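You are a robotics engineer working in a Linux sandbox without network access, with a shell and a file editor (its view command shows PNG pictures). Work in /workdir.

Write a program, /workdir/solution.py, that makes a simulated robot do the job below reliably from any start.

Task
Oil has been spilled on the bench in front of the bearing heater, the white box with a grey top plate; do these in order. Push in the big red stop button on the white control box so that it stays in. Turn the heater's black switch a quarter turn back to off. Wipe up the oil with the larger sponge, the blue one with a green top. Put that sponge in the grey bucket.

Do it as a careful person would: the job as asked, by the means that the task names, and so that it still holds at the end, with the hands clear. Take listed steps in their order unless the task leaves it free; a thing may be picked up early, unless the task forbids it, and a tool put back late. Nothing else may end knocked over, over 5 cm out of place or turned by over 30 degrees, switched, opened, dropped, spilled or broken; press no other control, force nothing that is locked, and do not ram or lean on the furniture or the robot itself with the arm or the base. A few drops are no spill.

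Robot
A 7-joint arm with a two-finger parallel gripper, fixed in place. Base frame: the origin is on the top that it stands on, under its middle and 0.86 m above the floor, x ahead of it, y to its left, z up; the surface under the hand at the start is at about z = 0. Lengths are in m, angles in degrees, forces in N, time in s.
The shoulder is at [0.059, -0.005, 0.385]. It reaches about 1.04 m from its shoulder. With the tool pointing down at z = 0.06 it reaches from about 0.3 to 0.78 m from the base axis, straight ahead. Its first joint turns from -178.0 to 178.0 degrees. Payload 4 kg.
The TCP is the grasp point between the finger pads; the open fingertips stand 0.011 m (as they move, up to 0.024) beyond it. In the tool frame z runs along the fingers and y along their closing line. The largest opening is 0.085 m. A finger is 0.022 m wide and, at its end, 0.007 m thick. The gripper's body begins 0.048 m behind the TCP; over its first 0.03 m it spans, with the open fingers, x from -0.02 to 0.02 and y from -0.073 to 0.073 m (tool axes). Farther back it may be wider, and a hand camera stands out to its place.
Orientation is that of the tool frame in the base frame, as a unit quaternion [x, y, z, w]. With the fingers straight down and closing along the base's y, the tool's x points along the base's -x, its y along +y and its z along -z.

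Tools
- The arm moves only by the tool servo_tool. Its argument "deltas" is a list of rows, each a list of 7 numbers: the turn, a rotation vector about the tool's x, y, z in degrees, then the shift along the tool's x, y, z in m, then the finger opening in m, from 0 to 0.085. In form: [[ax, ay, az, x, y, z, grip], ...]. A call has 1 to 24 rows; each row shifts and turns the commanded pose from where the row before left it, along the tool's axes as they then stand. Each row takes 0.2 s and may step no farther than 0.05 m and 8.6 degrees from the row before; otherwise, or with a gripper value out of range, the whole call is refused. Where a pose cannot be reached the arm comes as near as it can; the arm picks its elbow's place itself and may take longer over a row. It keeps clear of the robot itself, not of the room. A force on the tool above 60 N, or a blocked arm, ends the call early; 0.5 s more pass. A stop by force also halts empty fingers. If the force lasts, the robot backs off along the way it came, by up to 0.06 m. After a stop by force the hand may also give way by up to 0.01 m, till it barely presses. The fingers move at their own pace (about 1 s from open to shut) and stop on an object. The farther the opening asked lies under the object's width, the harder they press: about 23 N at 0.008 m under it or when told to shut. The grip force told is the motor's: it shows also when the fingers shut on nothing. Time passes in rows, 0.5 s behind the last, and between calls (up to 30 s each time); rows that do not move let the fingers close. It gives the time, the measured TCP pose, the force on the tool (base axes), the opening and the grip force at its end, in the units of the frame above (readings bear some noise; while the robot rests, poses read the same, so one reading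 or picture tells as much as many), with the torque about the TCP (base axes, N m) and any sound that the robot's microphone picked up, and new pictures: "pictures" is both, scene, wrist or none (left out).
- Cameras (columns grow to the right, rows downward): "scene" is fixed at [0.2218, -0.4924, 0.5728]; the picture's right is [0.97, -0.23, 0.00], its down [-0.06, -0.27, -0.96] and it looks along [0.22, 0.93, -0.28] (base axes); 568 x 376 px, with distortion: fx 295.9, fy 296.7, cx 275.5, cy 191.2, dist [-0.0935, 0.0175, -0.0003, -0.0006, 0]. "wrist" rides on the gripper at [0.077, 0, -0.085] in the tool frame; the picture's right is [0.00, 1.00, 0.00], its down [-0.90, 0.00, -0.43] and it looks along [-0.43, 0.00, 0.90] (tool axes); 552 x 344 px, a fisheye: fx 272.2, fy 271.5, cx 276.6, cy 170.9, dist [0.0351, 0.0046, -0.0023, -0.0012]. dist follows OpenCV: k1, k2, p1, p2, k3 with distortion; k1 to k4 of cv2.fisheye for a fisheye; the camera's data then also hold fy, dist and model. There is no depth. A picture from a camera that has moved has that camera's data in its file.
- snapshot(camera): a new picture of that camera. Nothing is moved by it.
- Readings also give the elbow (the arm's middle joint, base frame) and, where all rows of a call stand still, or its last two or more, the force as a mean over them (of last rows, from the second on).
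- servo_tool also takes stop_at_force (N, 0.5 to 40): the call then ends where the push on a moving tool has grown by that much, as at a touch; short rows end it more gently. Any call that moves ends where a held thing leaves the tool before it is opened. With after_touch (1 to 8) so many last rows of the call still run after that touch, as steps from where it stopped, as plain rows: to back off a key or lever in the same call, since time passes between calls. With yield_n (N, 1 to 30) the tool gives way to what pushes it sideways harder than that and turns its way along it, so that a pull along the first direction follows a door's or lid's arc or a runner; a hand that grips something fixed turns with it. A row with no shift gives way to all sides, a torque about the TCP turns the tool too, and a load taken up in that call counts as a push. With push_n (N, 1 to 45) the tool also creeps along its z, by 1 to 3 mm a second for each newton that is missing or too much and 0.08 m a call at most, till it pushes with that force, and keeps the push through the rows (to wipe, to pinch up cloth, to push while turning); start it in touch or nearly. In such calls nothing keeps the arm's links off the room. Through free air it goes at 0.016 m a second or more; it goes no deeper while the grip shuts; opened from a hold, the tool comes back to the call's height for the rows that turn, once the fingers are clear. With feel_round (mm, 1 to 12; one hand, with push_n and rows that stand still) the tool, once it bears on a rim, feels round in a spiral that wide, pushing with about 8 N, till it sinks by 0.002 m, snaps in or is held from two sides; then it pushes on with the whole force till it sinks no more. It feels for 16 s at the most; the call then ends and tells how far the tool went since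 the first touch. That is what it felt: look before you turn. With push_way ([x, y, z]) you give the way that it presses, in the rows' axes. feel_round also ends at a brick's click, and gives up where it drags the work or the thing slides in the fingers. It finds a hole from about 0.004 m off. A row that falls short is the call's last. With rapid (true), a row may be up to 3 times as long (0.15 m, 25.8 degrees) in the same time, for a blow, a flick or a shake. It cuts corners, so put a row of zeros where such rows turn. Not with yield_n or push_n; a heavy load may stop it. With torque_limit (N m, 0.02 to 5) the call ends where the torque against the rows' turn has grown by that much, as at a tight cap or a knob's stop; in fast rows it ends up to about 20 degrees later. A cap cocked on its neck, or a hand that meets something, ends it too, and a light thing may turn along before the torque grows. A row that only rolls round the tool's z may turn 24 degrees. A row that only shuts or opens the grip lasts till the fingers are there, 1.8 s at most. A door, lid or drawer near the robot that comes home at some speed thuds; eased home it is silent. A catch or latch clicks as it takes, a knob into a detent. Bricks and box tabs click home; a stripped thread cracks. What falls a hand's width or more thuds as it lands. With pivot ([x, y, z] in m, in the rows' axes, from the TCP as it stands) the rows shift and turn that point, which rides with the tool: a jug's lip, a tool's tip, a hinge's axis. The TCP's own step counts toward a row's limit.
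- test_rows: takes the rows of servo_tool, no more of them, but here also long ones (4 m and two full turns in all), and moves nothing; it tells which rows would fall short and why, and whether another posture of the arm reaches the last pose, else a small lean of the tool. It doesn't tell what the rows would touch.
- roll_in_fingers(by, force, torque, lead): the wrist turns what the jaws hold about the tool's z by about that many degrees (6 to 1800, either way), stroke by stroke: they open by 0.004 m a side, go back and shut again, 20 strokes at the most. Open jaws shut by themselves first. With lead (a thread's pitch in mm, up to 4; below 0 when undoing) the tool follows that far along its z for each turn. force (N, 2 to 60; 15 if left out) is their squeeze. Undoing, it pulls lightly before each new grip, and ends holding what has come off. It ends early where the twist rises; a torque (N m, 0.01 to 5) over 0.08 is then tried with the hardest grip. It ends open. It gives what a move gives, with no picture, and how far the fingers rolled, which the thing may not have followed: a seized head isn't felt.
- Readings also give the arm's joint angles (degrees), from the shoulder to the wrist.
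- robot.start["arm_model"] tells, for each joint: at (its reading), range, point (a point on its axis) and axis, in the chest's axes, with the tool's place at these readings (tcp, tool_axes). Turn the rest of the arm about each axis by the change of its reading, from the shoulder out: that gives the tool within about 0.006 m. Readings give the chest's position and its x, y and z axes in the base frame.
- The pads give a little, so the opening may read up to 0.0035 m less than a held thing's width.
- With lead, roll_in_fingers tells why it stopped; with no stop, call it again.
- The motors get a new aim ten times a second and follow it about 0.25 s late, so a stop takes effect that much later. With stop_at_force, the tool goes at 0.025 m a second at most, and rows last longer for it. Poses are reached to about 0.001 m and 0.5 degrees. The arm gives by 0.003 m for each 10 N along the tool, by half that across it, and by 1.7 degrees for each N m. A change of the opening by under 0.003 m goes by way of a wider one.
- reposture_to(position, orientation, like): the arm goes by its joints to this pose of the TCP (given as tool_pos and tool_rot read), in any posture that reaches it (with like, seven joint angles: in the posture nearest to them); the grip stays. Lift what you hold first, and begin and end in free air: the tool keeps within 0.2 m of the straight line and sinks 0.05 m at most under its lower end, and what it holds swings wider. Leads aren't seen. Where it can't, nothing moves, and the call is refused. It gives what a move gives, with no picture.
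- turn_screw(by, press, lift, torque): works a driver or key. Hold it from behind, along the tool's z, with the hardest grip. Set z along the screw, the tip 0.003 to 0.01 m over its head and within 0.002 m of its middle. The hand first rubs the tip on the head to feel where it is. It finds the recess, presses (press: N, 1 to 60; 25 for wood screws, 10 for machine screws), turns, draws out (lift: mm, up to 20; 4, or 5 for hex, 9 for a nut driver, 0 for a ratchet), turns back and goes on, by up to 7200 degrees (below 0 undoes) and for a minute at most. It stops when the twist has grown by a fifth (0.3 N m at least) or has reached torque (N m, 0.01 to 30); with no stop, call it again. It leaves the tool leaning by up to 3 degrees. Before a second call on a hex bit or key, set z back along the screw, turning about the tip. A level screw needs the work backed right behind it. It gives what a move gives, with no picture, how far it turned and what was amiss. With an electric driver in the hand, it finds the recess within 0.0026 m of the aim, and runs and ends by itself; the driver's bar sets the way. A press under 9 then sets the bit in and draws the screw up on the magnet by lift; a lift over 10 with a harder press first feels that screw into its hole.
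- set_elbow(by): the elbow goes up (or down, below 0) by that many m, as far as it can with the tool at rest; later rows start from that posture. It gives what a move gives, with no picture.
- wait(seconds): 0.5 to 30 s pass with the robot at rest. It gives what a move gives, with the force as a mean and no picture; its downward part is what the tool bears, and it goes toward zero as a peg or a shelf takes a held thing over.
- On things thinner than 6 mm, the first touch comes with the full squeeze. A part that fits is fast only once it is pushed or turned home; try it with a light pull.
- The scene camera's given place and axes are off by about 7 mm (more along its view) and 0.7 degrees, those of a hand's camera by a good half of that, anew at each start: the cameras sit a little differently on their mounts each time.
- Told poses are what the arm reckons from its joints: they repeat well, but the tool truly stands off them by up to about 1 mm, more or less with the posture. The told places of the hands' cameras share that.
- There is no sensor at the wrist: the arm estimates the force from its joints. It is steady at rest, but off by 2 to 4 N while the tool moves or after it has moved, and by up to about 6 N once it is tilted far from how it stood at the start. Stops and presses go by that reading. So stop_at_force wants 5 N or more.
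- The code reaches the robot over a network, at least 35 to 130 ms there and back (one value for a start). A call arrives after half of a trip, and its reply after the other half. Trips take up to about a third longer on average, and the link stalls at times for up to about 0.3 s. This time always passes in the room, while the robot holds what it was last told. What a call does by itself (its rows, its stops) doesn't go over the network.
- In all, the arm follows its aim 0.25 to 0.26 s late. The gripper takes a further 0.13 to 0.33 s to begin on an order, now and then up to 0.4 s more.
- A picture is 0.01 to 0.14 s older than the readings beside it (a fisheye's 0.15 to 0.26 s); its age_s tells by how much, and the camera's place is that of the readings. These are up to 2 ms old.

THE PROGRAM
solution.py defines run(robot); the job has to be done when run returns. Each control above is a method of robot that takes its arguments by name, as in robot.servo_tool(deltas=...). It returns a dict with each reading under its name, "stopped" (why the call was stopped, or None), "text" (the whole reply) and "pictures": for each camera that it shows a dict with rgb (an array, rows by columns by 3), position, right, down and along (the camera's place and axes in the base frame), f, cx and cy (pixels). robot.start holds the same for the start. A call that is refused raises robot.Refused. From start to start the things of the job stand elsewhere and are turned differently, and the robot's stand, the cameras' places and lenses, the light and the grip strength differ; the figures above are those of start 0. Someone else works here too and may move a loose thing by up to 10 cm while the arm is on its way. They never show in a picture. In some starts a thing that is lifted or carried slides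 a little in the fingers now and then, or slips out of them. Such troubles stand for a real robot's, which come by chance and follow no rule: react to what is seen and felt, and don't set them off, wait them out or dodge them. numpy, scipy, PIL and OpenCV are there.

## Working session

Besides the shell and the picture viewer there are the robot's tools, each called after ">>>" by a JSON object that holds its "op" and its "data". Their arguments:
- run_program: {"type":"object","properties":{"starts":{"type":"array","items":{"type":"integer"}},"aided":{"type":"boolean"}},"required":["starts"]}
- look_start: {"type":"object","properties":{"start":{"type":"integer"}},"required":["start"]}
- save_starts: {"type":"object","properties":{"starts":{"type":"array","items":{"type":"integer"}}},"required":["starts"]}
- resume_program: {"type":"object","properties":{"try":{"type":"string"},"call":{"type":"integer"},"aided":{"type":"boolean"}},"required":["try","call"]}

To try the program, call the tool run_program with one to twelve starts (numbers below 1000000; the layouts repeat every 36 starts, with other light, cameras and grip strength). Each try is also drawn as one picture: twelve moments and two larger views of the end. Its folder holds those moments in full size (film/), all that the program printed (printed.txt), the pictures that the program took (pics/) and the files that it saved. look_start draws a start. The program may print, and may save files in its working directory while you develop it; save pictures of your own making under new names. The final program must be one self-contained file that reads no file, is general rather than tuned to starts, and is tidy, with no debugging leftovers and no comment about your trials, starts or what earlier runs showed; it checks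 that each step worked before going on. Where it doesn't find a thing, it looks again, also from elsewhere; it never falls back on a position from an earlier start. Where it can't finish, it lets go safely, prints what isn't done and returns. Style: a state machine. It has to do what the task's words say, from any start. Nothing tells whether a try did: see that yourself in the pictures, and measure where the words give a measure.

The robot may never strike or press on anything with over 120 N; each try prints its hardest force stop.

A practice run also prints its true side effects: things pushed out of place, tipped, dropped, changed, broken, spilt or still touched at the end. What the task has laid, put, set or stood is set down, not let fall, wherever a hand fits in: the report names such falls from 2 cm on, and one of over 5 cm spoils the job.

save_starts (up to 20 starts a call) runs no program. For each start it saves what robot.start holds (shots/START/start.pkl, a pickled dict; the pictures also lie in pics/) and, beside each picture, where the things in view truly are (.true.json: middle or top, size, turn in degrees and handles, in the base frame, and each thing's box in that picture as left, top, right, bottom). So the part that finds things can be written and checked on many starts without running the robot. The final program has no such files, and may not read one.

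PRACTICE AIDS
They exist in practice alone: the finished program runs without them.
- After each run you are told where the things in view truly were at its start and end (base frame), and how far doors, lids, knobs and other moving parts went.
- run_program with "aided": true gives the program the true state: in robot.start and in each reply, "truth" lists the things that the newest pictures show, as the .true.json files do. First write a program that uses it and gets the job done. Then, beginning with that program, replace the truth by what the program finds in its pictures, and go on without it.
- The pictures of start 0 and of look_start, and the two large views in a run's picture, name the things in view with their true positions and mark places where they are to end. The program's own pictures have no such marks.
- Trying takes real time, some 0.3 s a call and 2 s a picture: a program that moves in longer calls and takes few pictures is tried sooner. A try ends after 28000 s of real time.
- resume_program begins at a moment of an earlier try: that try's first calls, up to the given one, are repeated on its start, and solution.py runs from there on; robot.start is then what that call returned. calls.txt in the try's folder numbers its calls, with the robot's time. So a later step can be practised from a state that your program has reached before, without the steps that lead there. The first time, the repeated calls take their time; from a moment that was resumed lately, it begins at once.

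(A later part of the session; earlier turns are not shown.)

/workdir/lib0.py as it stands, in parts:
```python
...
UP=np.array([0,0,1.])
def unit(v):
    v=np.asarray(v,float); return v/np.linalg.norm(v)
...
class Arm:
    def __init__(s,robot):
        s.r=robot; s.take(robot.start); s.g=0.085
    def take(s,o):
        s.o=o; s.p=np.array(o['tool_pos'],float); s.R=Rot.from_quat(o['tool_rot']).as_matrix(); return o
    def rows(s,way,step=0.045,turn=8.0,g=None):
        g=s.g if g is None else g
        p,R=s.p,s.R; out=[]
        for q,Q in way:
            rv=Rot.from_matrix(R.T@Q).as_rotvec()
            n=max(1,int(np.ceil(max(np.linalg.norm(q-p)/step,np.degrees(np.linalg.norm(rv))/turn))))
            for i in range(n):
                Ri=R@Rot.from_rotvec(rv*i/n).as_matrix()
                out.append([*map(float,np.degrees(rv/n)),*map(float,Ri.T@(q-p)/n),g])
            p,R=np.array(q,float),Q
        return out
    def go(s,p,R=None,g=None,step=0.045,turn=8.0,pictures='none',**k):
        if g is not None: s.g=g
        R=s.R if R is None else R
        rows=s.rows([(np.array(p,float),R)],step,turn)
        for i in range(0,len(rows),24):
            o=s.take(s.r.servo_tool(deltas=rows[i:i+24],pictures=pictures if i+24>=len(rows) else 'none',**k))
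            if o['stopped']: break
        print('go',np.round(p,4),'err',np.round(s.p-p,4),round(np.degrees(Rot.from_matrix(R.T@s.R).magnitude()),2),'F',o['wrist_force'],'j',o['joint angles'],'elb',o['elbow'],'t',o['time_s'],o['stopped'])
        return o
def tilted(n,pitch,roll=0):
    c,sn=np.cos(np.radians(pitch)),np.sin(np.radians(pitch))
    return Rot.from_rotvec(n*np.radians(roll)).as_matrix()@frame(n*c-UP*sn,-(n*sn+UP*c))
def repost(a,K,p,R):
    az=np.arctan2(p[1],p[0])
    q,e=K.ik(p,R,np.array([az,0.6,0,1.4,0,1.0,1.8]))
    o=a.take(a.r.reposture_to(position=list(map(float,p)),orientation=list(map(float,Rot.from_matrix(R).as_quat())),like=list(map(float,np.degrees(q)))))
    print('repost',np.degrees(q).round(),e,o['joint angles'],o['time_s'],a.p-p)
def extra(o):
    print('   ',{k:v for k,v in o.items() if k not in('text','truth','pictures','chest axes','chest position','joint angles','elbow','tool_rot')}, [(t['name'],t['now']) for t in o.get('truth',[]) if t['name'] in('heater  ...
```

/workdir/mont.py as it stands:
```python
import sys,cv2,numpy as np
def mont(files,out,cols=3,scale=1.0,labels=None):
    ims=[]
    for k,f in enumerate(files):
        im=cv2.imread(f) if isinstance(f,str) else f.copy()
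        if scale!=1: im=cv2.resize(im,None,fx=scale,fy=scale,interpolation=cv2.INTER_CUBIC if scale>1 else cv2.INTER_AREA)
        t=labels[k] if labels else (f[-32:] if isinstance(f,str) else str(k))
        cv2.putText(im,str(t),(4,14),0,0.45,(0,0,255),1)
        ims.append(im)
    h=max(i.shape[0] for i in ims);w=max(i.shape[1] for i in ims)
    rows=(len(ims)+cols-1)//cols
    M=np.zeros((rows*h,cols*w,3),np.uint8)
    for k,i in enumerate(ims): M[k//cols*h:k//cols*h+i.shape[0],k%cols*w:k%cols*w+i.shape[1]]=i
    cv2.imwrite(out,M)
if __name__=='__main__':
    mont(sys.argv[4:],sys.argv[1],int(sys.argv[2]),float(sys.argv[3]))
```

View /workdir/v/a.png

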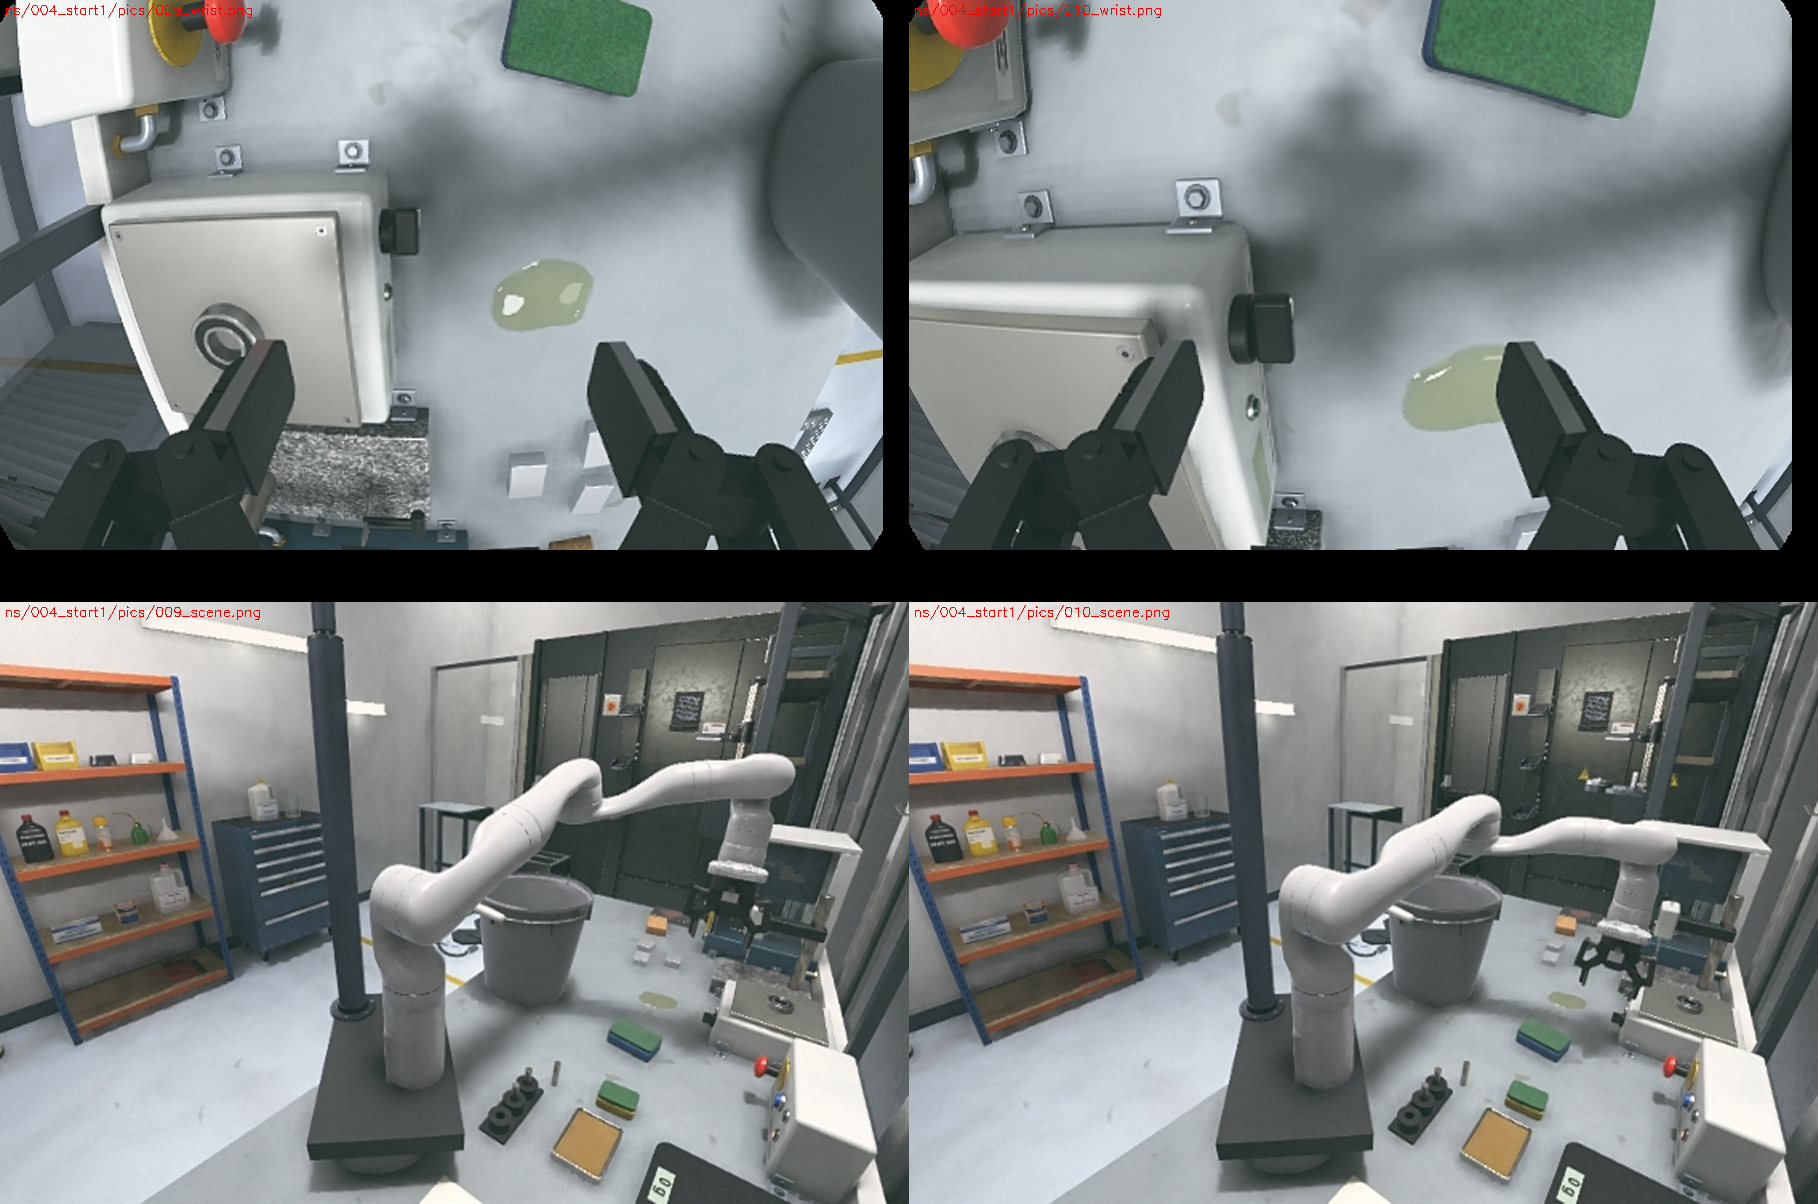

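```bash
cd /workdir; python3 mont.py v/a.png 3 1 runs/005_start1/pics/{003,004,005,006,010,019,020,021,022,024,025,026}_wrist.png
```

```text
(no output)
```

View /workdir/v/a.png

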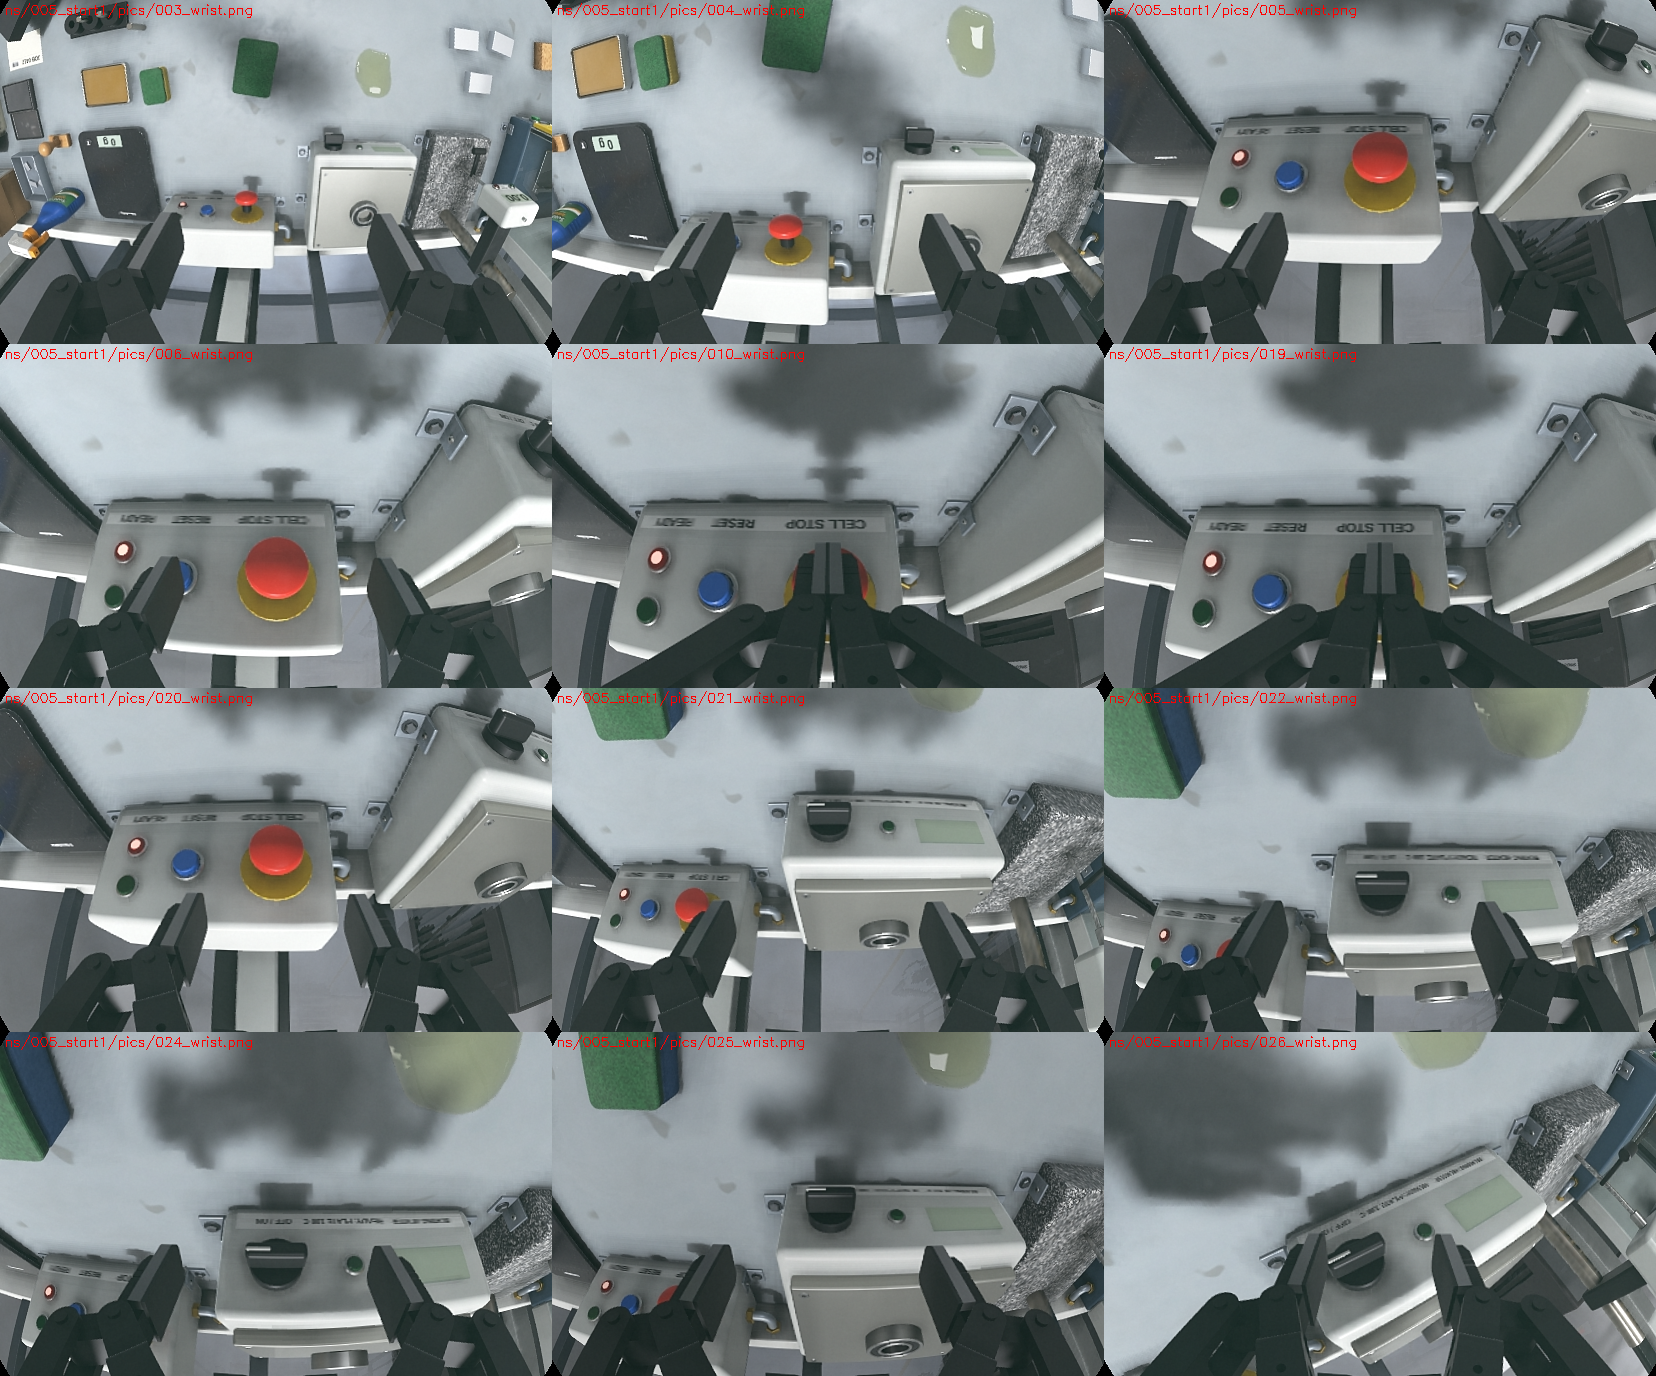

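```bash
cd /workdir; cat > cam.py <<'E'
import numpy as np, cv2, json
class View:
    def __init__(s,pic,shift=None):
        s.rgb=np.asarray(pic['rgb']); s.o=np.array(pic['position'],float)
        s.A=np.array([pic['right'],pic['down'],pic['along']],float)
        s.f=np.array([pic['f'],pic['fy']]); s.c=np.array([pic['cx'],pic['cy']]); s.k=np.array(pic['dist'],float); s.fish=pic['model']=='fisheye'
    def project(s,P):
        X=(np.asarray(P,float)-s.o)@s.A.T
        if s.fish:
            r=np.hypot(X[...,0],X[...,1])+1e-12; th=np.arctan2(r,X[...,2]); t2=th*th
            d=th*(1+t2*(s.k[0]+t2*(s.k[1]+t2*(s.k[2]+t2*s.k[3]))))
            return X[...,:2]*(d/r)[...,None]*s.f+s.c
        x=X[...,:2]/X[...,2:]; r2=(x*x).sum(-1,keepdims=True)
        return x*(1+s.k[0]*r2+s.k[1]*r2*r2)*s.f+s.c
    def rays(s,uv):
        x=(np.asarray(uv,float)-s.c)/s.f; d=np.linalg.norm(x,axis=-1)+1e-12; th=d.copy()
        for i in range(8):
            t2=th*th; th=d/(1+t2*(s.k[0]+t2*(s.k[1]+t2*(s.k[2]+t2*s.k[3]))))
        return np.concatenate([x*(np.sin(th)/d)[...,None],np.cos(th)[...,None]],-1)@s.A
    def onplane(s,uv,z):
        r=s.rays(uv); return s.o+r*((z-s.o[2])/r[...,2])[...,None]
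def loadpic(f):
    d=json.load(open(f[:-4]+'.json')); d['rgb']=cv2.imread(f)[...,::-1].copy(); return d
def load(f): return View(loadpic(f))
E
cat > t2.py <<'E'
from cam import *; from lib0 import *; from mont import mont
n=unit([1,-1,0]); t=unit([1,1,0]); piv=np.array([0.7157,0.1217,0.045])
ims=[]
for f in ['runs/005_start1/pics/%s_wrist.png'%i for i in('005','021','022','024','026')]+['runs/004_start1/pics/010_wrist.png']:
    v=load(f); c=v.project(piv-0.01*n); S=6;W=45
    x0,y0=int(c[0])-W,int(c[1])-W
    M=np.array([[S,0,-x0*S],[0,S,-y0*S]],float)
    im=cv2.warpAffine(v.rgb[...,::-1],M,(2*W*S,2*W*S),flags=cv2.INTER_CUBIC)
    im=(255*(im/255.)**0.7).astype(np.uint8)
    def line(P,col): cv2.polylines(im,[((v.project(np.array(P))-[x0,y0])*S).astype(np.int32)],True,col,1)
    a=np.linspace(0,6.283,40)[:,None]
    for d in(0,0.006): line(piv-d*n+0.016*(np.cos(a)*t+np.sin(a)*UP),(0,255,0))
    for d in(0.006,0.022): line([piv-d*n+i*0.016*t+j*0.005*UP for i,j in((1,1),(1,-1),(-1,-1),(-1,1))],(0,0,255))
    ims.append(im)
mont(ims,'v/a.png',3)
E
python3 t2.py
```

```text
(no output)
```

View /workdir/v/a.png

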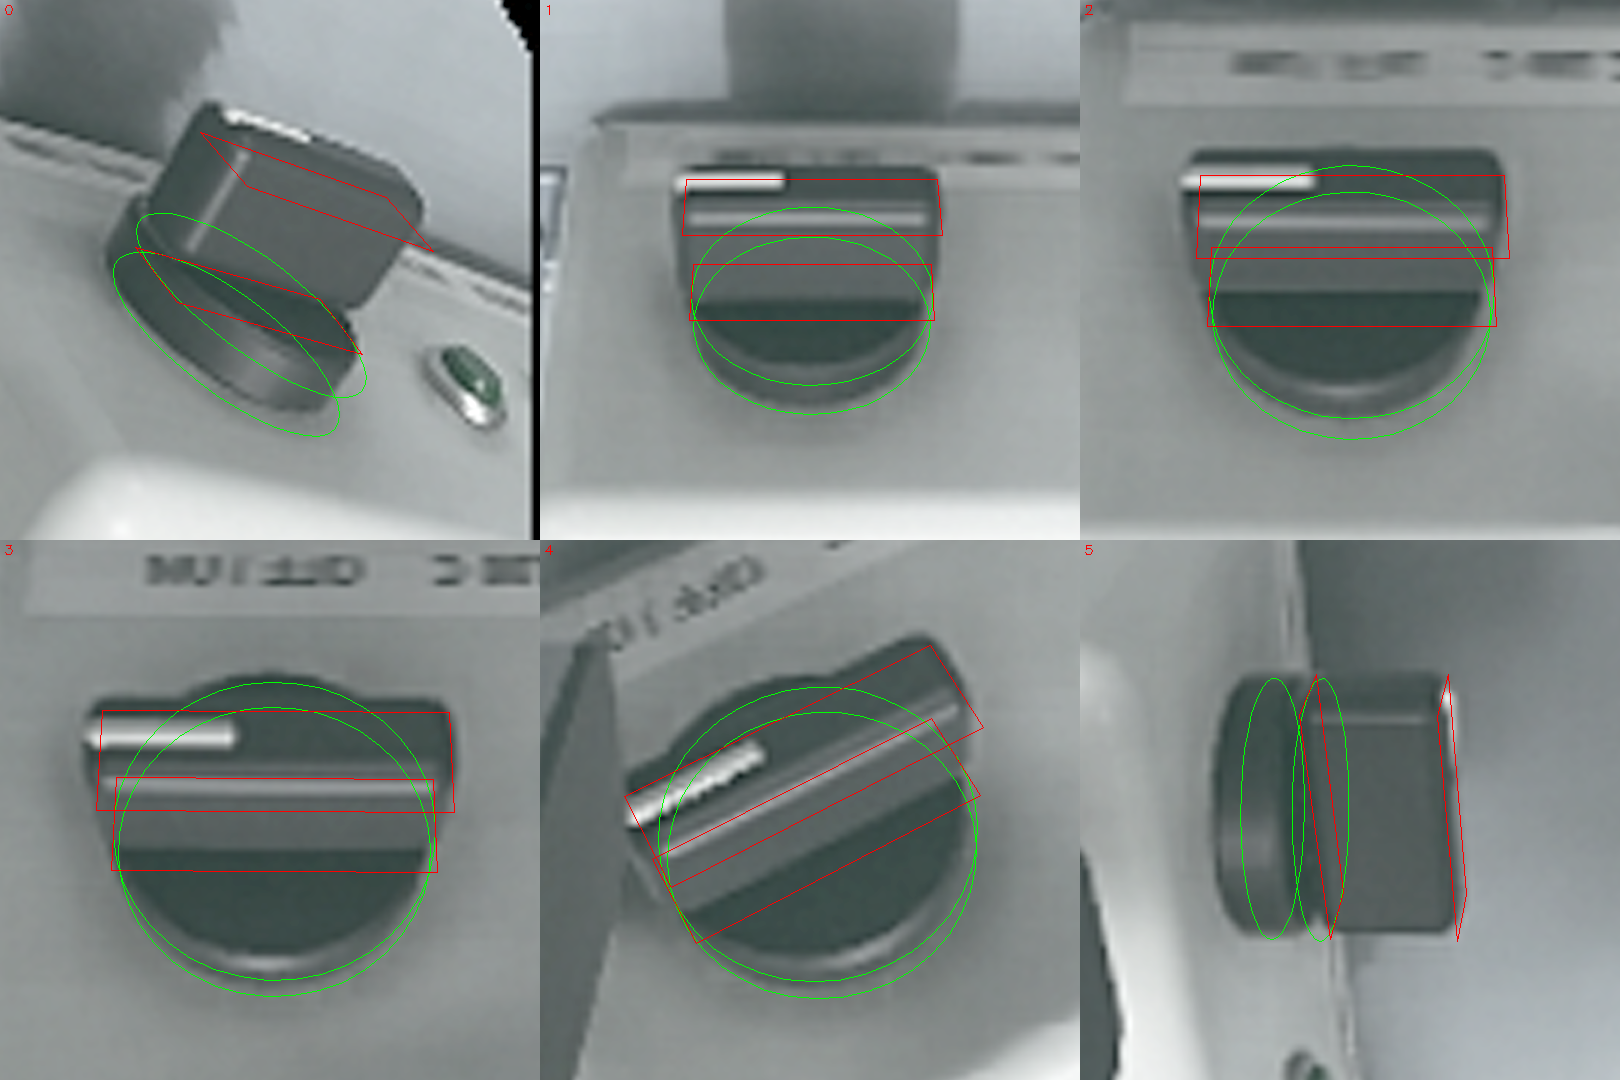

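```bash
cd /workdir; python3 - <<'E'
s=open('lib0.py').read()
s=s.replace("""        s.r=robot; s.take(robot.start); s.g=0.085
""","""        s.r=robot; s.take(robot.start); s.g=0.085; s.cp,s.cR=s.p,s.R
""").replace("p,R=s.p,s.R; out=[]","p,R=s.cp,s.cR; out=[]").replace("R=s.R if R is None else R","R=s.cR if R is None else R")
s=s.replace("""            if o['stopped']: break
""","""            if o['stopped']: break
        s.cp,s.cR=(s.p,s.R) if o['stopped'] else (np.array(p,float),R)
""").replace("    print('repost'","    a.cp,a.cR=p,R\n    print('repost'")
s=s.replace("""'elbow','tool_rot')""","""'elbow','tool_rot','stopped','time_s','tool_pos','wrist_force',"joints allow a turn about the tool's z of")""")
s=s.replace("""'j',o['joint angles'],'elb',o['elbow'],""","""'j',np.round(o['joint angles']),""")
open('lib0.py','w').write(s)
E
cat lib0.py kin.py > solution.py; cat >> solution.py <<'E'
def run(robot):
    np.set_printoptions(precision=4,suppress=True,linewidth=200)
    a=Arm(robot)
    n=unit([1,-1,0]); t=unit([1,1,0]); piv=np.array([0.7157,0.1217,0.045])
    def pose(roll,out=0.0,pitch=60):
        R=tilted(n,pitch,roll); Q=Rot.from_rotvec(n*np.radians(roll)).as_matrix()
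        return piv-(0.009+out)*n-Q@UP*0.004-R@np.array([-0.011,0,0.024]),R
    for k in range(2):
        extra(a.go(*pose(35,0.025),g=0.05))
        extra(a.go(*pose(35),stop_at_force=8,pictures='both'))
        extra(a.go(*pose(35),g=0.0,pictures='both'))
        for r in range(30,-15,-5):
            extra(a.go(*pose(r),pictures='wrist'))
            if abs(a.o['moment'][0]-a.o['moment'][1])>2.5: break
        extra(a.go(a.cp,g=0.05,pictures='wrist'))
        extra(a.go(*pose(r,0.025),pictures='wrist'))
E
```

```text
(no output)
```

>>> {"op": "resume_program", "data": {"try": "005_start1", "call": 22, "aided": true}}

```text
start 1: the program ran to its end; ended at 68 s after 27 calls; force stops 0; side effects: sponge was laid on the spill, not wiped over it; picture: runs/006_start1/film.png
truly, at the start (base frame, m): cell stop button middle [0.671, -0.049, 0.075], slid to 0.0 (shut 0.0, open 0.006); heater switch middle [0.708, 0.129, 0.045], turned to 90.0 degrees (shut 0.0, open 90.0); cleaning sponge middle [0.525, 0.12, 0.016]; bucket middle [0.36, 0.383, 0.133], turned -59.0 degrees
truly, at the end (base frame, m): cell stop button middle [0.675, -0.053, 0.075], slid to 0.006 (shut 0.0, open 0.006); heater switch middle [0.708, 0.129, 0.045], turned to -0.0 degrees (shut 0.0, open 90.0); cleaning sponge middle [0.525, 0.12, 0.016]; bucket middle [0.36, 0.383, 0.133], turned -59.0 degrees; ball bearing middle [0.831, 0.088, 0.1], turned -45.0 degrees; reset button middle [0.634, -0.118, 0.075], slid to -0.0 (shut 0.0, open 0.004); gauge lifting handle middle [0.917, 0.313, 0.113], slid to -0.0 (shut 0.0, open 0.042); aluminium blank middle [0.742, 0.46, 0.01], turned -130.0 degrees; oiling sponge middle [0.412, -0.027, 0.015]; dowel pin middle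 [0.318, 0.035, 0.028], turned -45.0 degrees; oil pad tin middle [0.325, -0.099, 0.009], turned -135.0 degrees; dowel pin middle [0.258, 0.018, 0.036], turned -45.0 degrees
truly, parts that move: cell stop button slides from 0 (shut) to 6 (open) mm: 0 at the start, 0 to 6 on the way, 6 at the end; heater switch turns from 0 (shut) to 90 (open) degrees: 90 at the start, -0 to 90 on the way, -0 at the end; reset button slides from 0 (shut) to 4 (open) mm: -0 at the start, -0 to -0 on the way, -0 at the end; bucket handle turns from 93 (shut) to -93 (open) degrees: 93 at the start, 93 to 93 on the way, 93 at the end; gauge lifting handle slides from 0 (shut) to 42 (open) mm: -0 at the start, -0 to -0 on the way, -0 at the end; bench scale tare button slides from 0 (shut) to 2 (open) mm: -0 at the start, -0 to -0 on the way, -0 at the end; degreaser spray bottle trigger turns from 0 (shut) to 20 (open) degrees: -0 at the start, -0 to -0 on the way, -0 at the end
moment': [0.26, -0.34, 0.08], 'grip_width': 0.01, 'grasp_force': 41.5} [('cell stop button', 0.006), ('heater switch', 30.3)]
go [0.6907 0.1399 0.0552] err [ 0.0004 -0.0004  0.0014] 0.36 F [-3.0, -0.4, 2.3] j [ 41.  64.  31. 101.  12. -13.  82.] t 60.7 None
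    {'moment': [-0.13, -0.7, -0.21], 'grip_width': 0.01, 'grasp_force': 41.8} [('cell stop button', 0.006), ('heater switch', 25.5)]
go [0.6914 0.1406 0.0556] err [ 0.0005 -0.0002  0.0015] 0.19 F [-0.8, -0.8, 1.5] j [40. 63. 29. 97. 14. -3. 83.] t 61.5 None
    {'moment': [0.19, -0.09, 0.04], 'grip_width': 0.01, 'grasp_force': 41.8} [('cell stop button', 0.006), ('heater switch', 20.2)]
go [0.692  0.1412 0.0559] err [ 0.0006 -0.0002  0.0014] 0.33 F [-1.7, 0.5, 1.5] j [40. 63. 28. 92. 16.  6. 84.] t 62.3 None
    {'moment': [-0.28, -0.72, -0.23], 'grip_width': 0.01, 'grasp_force': 41.8} [('cell stop button', 0.006), ('heater switch', 15.3)]
go [0.6927 0.1419 0.0561] err [0.0009 0.     0.0016] 0.33 F [-3.0, 0.5, 2.2] j [38. 63. 25. 87. 17. 15. 86.] t 63.1 None
    {'moment': [-0.42, -0.9, -0.13], 'grip_width': 0.01, 'grasp_force': 42.3} [('cell stop button', 0.006), ('heater switch', 10.5)]
go [0.6934 0.1426 0.0562] err [ 0.0008 -0.0002  0.0018] 0.37 F [-1.6, 0.0, 2.1] j [38. 64. 23. 82. 18. 23. 88.] t 63.8 None
    {'moment': [0.1, -0.26, 0.17], 'grip_width': 0.01, 'grasp_force': 41.5} [('cell stop button', 0.006), ('heater switch', 5.4)]
go [0.6941 0.1433 0.0563] err [ 0.0008 -0.0003  0.0016] 0.48 F [0.4, 1.1, -2.5] j [37. 66. 22. 76. 18. 32. 91.] t 64.6 None
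    {'moment': [-0.39, -0.72, 0.01], 'grip_width': 0.01, 'grasp_force': 41.2, 'heard': 'click'} [('cell stop button', 0.006), ('heater switch', 0.6)]
go [0.6948 0.144  0.0562] err [ 0.0006 -0.0005  0.0018] 2.7 F [-2.1, -2.2, -2.3] j [36. 67. 21. 73. 18. 37. 92.] t 65.5 None
    {'moment': [0.94, -1.58, 0.16], 'grip_width': 0.0108, 'grasp_force': 41.8} [('cell stop button', 0.006), ('heater switch', -0.0)]
go [0.6948 0.144  0.0562] err [-0.0001 -0.0001  0.0016] 0.44 F [-2.6, 1.0, -0.9] j [36. 68. 20. 70. 18. 40. 94.] t 67.1 None
    {'mean force': [-2.47, -0.03, -1.3], 'moment': [-0.04, -0.43, 0.22], 'grip_width': 0.0504, 'grasp_force': 0.0} [('cell stop button', 0.006), ('heater switch', -0.0)]
go [0.6771 0.1617 0.0562] err [ 0.0002 -0.0005  0.0012] 0.41 F [-2.4, 1.1, -1.9] j [39. 67. 20. 72. 18. 40. 92.] t 68.0 None
    {'moment': [-0.2, -0.27, 0.06], 'grip_width': 0.0504, 'grasp_force': 0.1} [('cell stop button', 0.006), ('heater switch', -0.0)]
```

```bash
cd /workdir; head -36 runs/006_start1/printed.txt | sed "s/('cell stop button', 0.006), //" | cut -c1-170; ls runs/006_start1/pics | grep scene.png | tr '\n' ' '
```

```text
go [0.6719 0.1564 0.0542] err [ 0.0007 -0.0001  0.0003] 0.11 F [-2.2, 0.4, 0.6] j [ 41.  66.  29. 109.   0. -30.  87.] t 40.9 None
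    {'moment': [0.11, -0.35, -0.05], 'grip_width': 0.0504, 'grasp_force': 0.1} [('heater switch', 90.0)]
go [0.6895 0.1387 0.0542] err [ 0.0003 -0.0007 -0.    ] 0.04 F [-1.6, 0.4, -0.9] j [ 38.  66.  28. 107.   4. -30.  87.] t 42.4 None
    {'moment': [0.01, -0.12, 0.16], 'grip_width': 0.0504, 'grasp_force': 0.0} [('heater switch', 90.0)]
go [0.6895 0.1387 0.0542] err [0.0011 0.0001 0.0003] 0.17 F [-2.4, 1.6, 0.8] j [ 38.  66.  28. 107.   4. -30.  87.] t 44.0 None
    {'mean force': [-2.21, 1.04, -0.05], 'moment': [-0.01, -0.3, 0.16], 'grip_width': 0.0332, 'grasp_force': 42.4} [('heater switch', 89.6)]
go [0.6901 0.1393 0.0548] err [ 0.001  -0.0002  0.0006] 0.25 F [-2.6, 1.5, 0.7] j [ 39.  64.  29. 104.   5. -20.  88.] t 44.8 None
    {'moment': [0.07, -0.3, 0.11], 'grip_width': 0.0332, 'grasp_force': 41.8} [('heater switch', 84.4)]
go [0.6907 0.1399 0.0552] err [ 0.001  -0.0001  0.0005] 0.2 F [-2.1, 1.8, -1.0] j [ 39.  64.  29. 100.   6. -12.  89.] t 45.6 None
    {'moment': [-0.17, -0.54, 0.16], 'grip_width': 0.0332, 'grasp_force': 41.3} [('heater switch', 79.5)]
go [0.6914 0.1406 0.0556] err [ 0.001  -0.0003  0.0005] 0.29 F [-0.7, 0.2, 1.1] j [40. 63. 29. 97.  8. -3. 90.] t 46.4 None
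    {'moment': [0.03, -0.29, 0.21], 'grip_width': 0.0332, 'grasp_force': 41.9} [('heater switch', 74.6)]
go [0.692  0.1412 0.0559] err [ 0.0013 -0.0005  0.0006] 0.23 F [-1.8, 1.9, -1.8] j [40. 63. 28. 92.  9.  5. 91.] t 47.1 None
    {'moment': [-0.3, -0.59, 0.11], 'grip_width': 0.0332, 'grasp_force': 42.5} [('heater switch', 69.6)]
go [0.6927 0.1419 0.0561] err [ 0.0014 -0.0004  0.0005] 0.24 F [0.6, 1.7, -1.9] j [39. 64. 27. 87. 10. 14. 92.] t 47.9 None
    {'moment': [-0.21, -0.56, 0.1], 'grip_width': 0.0332, 'grasp_force': 42.0} [('heater switch', 64.5)]
go [0.6934 0.1426 0.0562] err [ 0.0013 -0.0003  0.0007] 0.37 F [1.0, 1.0, -1.8] j [39. 65. 26. 82. 11. 23. 94.] t 48.7 None
    {'moment': [-0.15, -0.67, 0.18], 'grip_width': 0.0332, 'grasp_force': 41.6} [('heater switch', 59.5)]
go [0.6941 0.1433 0.0563] err [ 0.0012 -0.0005  0.0006] 0.26 F [1.2, 1.2, -1.1] j [39. 66. 25. 76. 12. 31. 96.] t 49.5 None
    {'moment': [-0.1, -0.58, 0.06], 'grip_width': 0.0332, 'grasp_force': 41.8} [('heater switch', 54.4)]
go [0.6948 0.144  0.0562] err [ 0.0013 -0.0004  0.0007] 0.29 F [1.7, 0.8, -2.6] j [38. 68. 24. 70. 12. 40. 98.] t 50.3 None
    {'moment': [-0.07, -0.48, 0.14], 'grip_width': 0.0332, 'grasp_force': 41.7} [('heater switch', 49.4)]
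go [0.6955 0.1447 0.0561] err [ 0.0014 -0.0004  0.0007] 0.29 F [2.3, 2.6, -4.2] j [ 38.  71.  24.  63.  12.  48. 100.] t 51.1 None
    {'moment': [-0.39, -0.49, 0.02], 'grip_width': 0.0332, 'grasp_force': 42.0} [('heater switch', 44.4)]
go [0.6955 0.1447 0.0561] err [ 0.0013 -0.0005  0.0005] 0.25 F [-2.2, 2.2, -3.3] j [ 38.  71.  24.  63.  12.  49. 100.] t 52.7 None
    {'mean force': [-1.09, 2.62, -3.2], 'moment': [-0.51, -0.57, 0.13], 'grip_width': 0.0496, 'grasp_force': 0.1} [('heater switch', 44.4)]
go [0.6778 0.1623 0.0561] err [ 0.0007 -0.0005  0.0013] 0.29 F [-2.5, 0.5, -0.4] j [40. 70. 24. 65. 12. 48. 98.] t 53.7 None
    {'moment': [-0.06, -0.39, 0.15], 'grip_width': 0.0496, 'grasp_force': 0.0} [('heater switch', 44.4)]
go [0.6719 0.1564 0.0542] err [0.0006 0.0001 0.001 ] 0.29 F [-1.1, 1.1, 0.8] j [ 44.  67.  32. 109.   5. -30.  81.] t 55.7 None
    {'moment': [-0.08, -0.05, -0.05], 'grip_width': 0.0496, 'grasp_force': 0.1} [('heater switch', 44.4)]
go [0.6895 0.1387 0.0542] err [ 0.0005 -0.      0.001 ] 0.24 F [-3.3, 0.9, 0.6] j [ 40.  67.  32. 107.   8. -30.  81.] t 57.2 None
    {'moment': [-0.03, -0.33, -0.01], 'grip_width': 0.0496, 'grasp_force': 0.1} [('heater switch', 44.4)]
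go [0.6895 0.1387 0.0542] err [ 0.0003 -0.0002  0.0013] 0.24 F [-3.2, 0.8, 0.1] j [ 40.  67.  32. 108.   8. -30.  81.] t 59.0 None
    {'mean force': [-3.63, 0.68, -0.09], 'moment': [-0.28, -0.6, -0.25], 'grip_width': 0.01, 'grasp_force': 41.4} [('heater switch', 35.1)]
go [0.6901 0.1393 0.0548] err [ 0.0005 -0.0003  0.0013] 0.35 F [-4.3, 0.0, 0.9] j [ 41.  65.  32. 104.  10. -22.  81.] t 59.9 None
    {'moment': [0.26, -0.34, 0.08], 'grip_width': 0.01, 'grasp_force': 41.5} [('heater switch', 30.3)]
027_scene.png 029_scene.png 030_scene.png 045_scene.png 046_scene.png 
```

View /workdir/runs/006_start1/film.png

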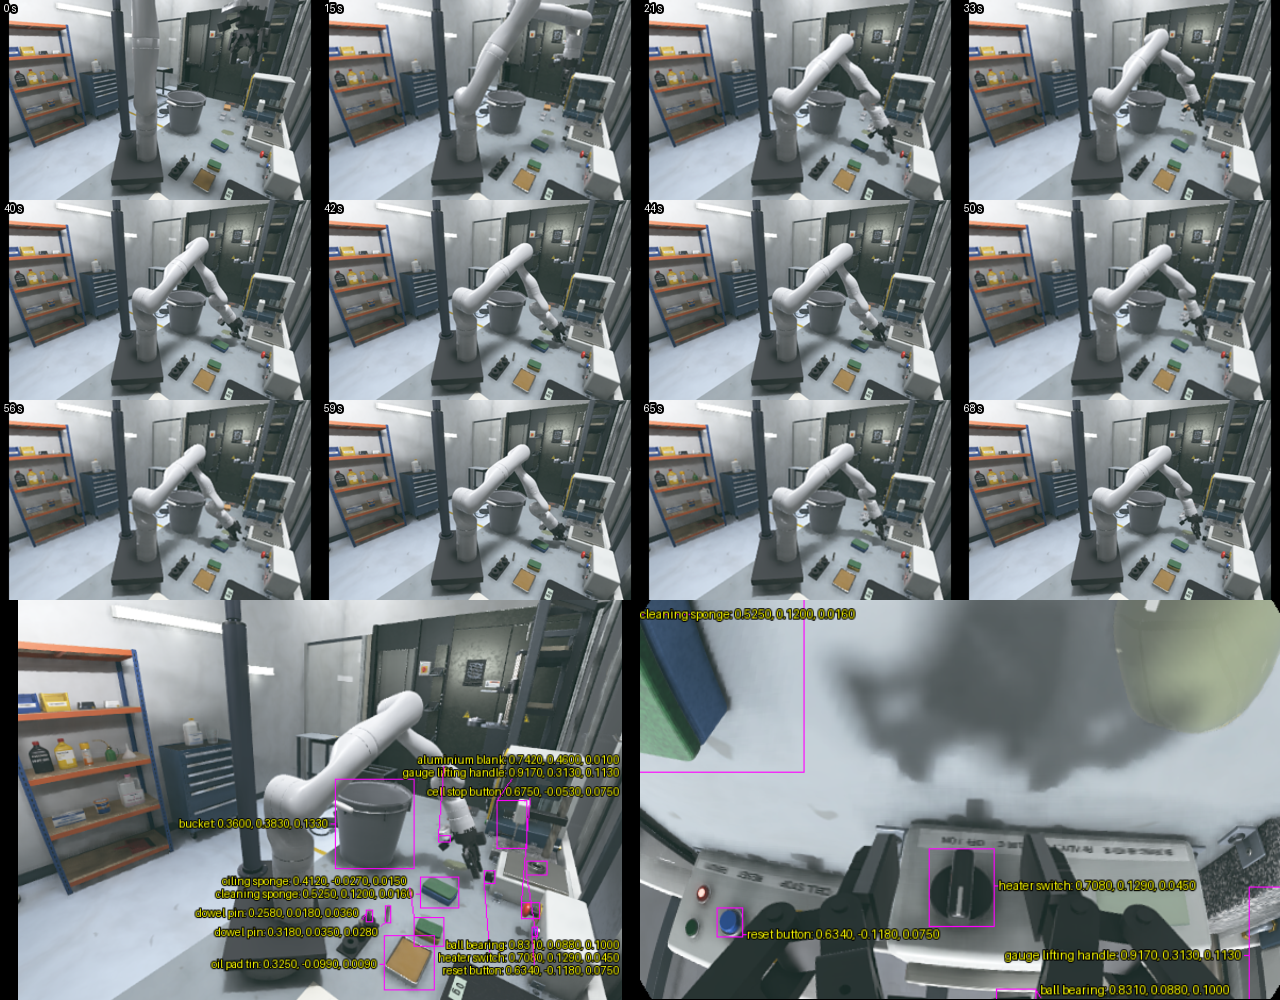

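```bash
cd /workdir; cat >> cam.py <<'E'
def ortho(v,c,half,res,z=0.0):
    g=np.arange(-half,half,res)
    P=np.stack(np.broadcast_arrays(c[0]-g[:,None],c[1]-g[None,:],z),-1)
    uv=v.project(P).astype(np.float32)
    return cv2.remap(v.rgb,uv[...,0],uv[...,1],cv2.INTER_LINEAR),P
E
cat > t3.py <<'E'
from cam import *; from lib0 import *; from mont import mont
import json
v=load('runs/005_start1/pics/003_wrist.png')
print(v.onplane([[373,72],[373,48],[373,97],[356,72],[391,72]],0))
ims=[]
for i in range(36):
    v=load(f'shots/{i}/pics/000_wrist.png')
    T={}
    for c in('scene','wrist'):
        for x in json.load(open(f'shots/{i}/pics/000_{c}.true.json'))['things']: T[x['name']]=x
    if i<8: print(T['bucket']['size'],T['bucket']['yaw'],T['cleaning sponge'].get('corners'),T.get('bucket handle',{}).get('centre'))
    sw=np.array(T['heater switch']['centre'])
    im,P=ortho(v,sw+[-0.05,0.08,0],0.2,0.0016)
    ims.append(im[...,::-1].copy())
mont(ims[:24],'v/a.png',6)
E
python3 t3.py
```

```text
[[ 6.75298391e-01  2.67312818e-01  0.00000000e+00]
 [ 6.41873673e-01  2.96004086e-01 -5.55111512e-17]
 [ 7.11564126e-01  2.37379091e-01  5.55111512e-17]
 [ 6.53950958e-01  2.42737224e-01  5.55111512e-17]
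 [ 6.98441848e-01  2.94649959e-01 -5.55111512e-17]]
[0.28, 0.276, 0.265] -47.0 [[0.651, 0.058, 0.003], [0.562, 0.048, 0.003], [0.568, -0.012, 0.003], [0.657, -0.002, 0.017]] None
[0.28, 0.276, 0.265] -59.0 [[0.523, 0.174, 0.003], [0.474, 0.139, 0.017], [0.526, 0.066, 0.029], [0.575, 0.101, 0.003]] None
[0.28, 0.276, 0.265] 62.0 [[0.576, 0.086, 0.003], [0.487, 0.096, 0.029], [0.48, 0.037, 0.003], [0.569, 0.027, 0.003]] [0.447, 0.262, 0.238]
[0.28, 0.276, 0.265] -44.0 [[0.585, 0.425, 0.029], [0.525, 0.432, 0.017], [0.514, 0.344, 0.003], [0.573, 0.336, 0.017]] [0.192, 0.234, 0.238]
[0.28, 0.276, 0.265] -126.0 [[0.567, 0.247, 0.003], [0.491, 0.198, 0.003], [0.524, 0.148, 0.003], [0.599, 0.197, 0.029]] None
[0.28, 0.276, 0.265] -118.0 [[0.586, 0.025, 0.003], [0.533, 0.052, 0.017], [0.491, -0.027, 0.029], [0.545, -0.055, 0.003]] None
[0.28, 0.276, 0.265] 144.0 [[0.595, -0.006, 0.003], [0.52, 0.043, 0.003], [0.487, -0.007, 0.003], [0.562, -0.056, 0.029]] None
[0.28, 0.276, 0.265] -173.0 [[0.561, -0.021, 0.003], [0.491, 0.035, 0.003], [0.453, -0.011, 0.003], [0.523, -0.068, 0.017]] [0.287, 0.427, 0.238]
```

View /workdir/v/a.png

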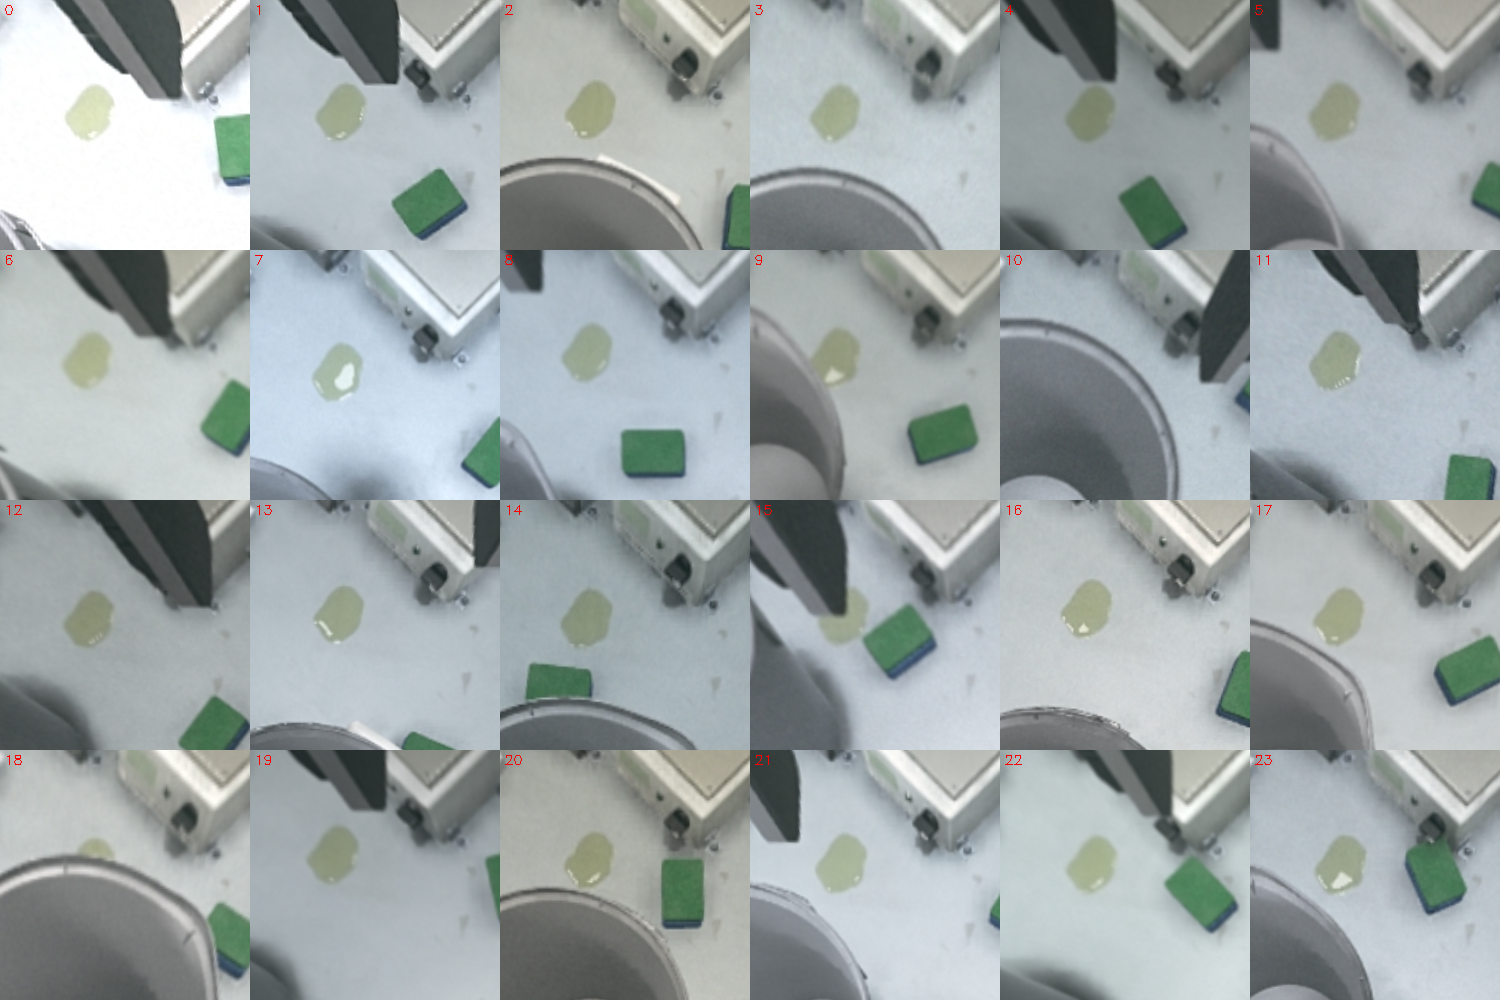

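```bash
cd /workdir; cat > t4.py <<'E'
from cam import *; from lib0 import *; from mont import mont
import pickle
ims=[]
for i in (0,33,3,10,22,2,13,27):
    s=pickle.load(open(f'shots/{i}/start.pkl','rb')); v=View(s['pictures']['scene'])
    p=np.array(s['tool_pos']); R=Rot.from_quat(s['tool_rot']).as_matrix()
    d=p-v.o; 
    g=np.arange(-0.17,0.17,0.0008); h=np.arange(-0.33,0.05,0.0008)
    P=p+g[None,:,None]*R[:,0]+h[:,None,None]*R[:,2]
    uv=v.project(P).astype(np.float32)
    im=cv2.remap(v.rgb[...,::-1],uv[...,0],uv[...,1],cv2.INTER_CUBIC); im=(255*(im/255.)**0.6).astype(np.uint8)
    for x in np.arange(-0.15,0.16,0.05):
        for z in np.arange(-0.3,0.01,0.05): cv2.circle(im,(int((x+0.17)/0.0008),int((z+0.33)/0.0008)),2,(0,255,255) if abs(x)>1e-3 else (0,0,255),-1)
    ims.append(im); print(i,(R.T@unit(d)).round(2))
mont(ims,'v/a.png',4)
E
python3 t4.py
```

```text
0 [-0.34  0.94  0.04]
33 [-0.07  0.98  0.2 ]
3 [ 0.4  -0.79  0.46]
10 [-0.31  0.94  0.12]
22 [-0.44  0.76  0.47]
2 [-0.15  0.94  0.3 ]
13 [-0.33  0.94  0.06]
27 [-0.23  0.97  0.03]
```

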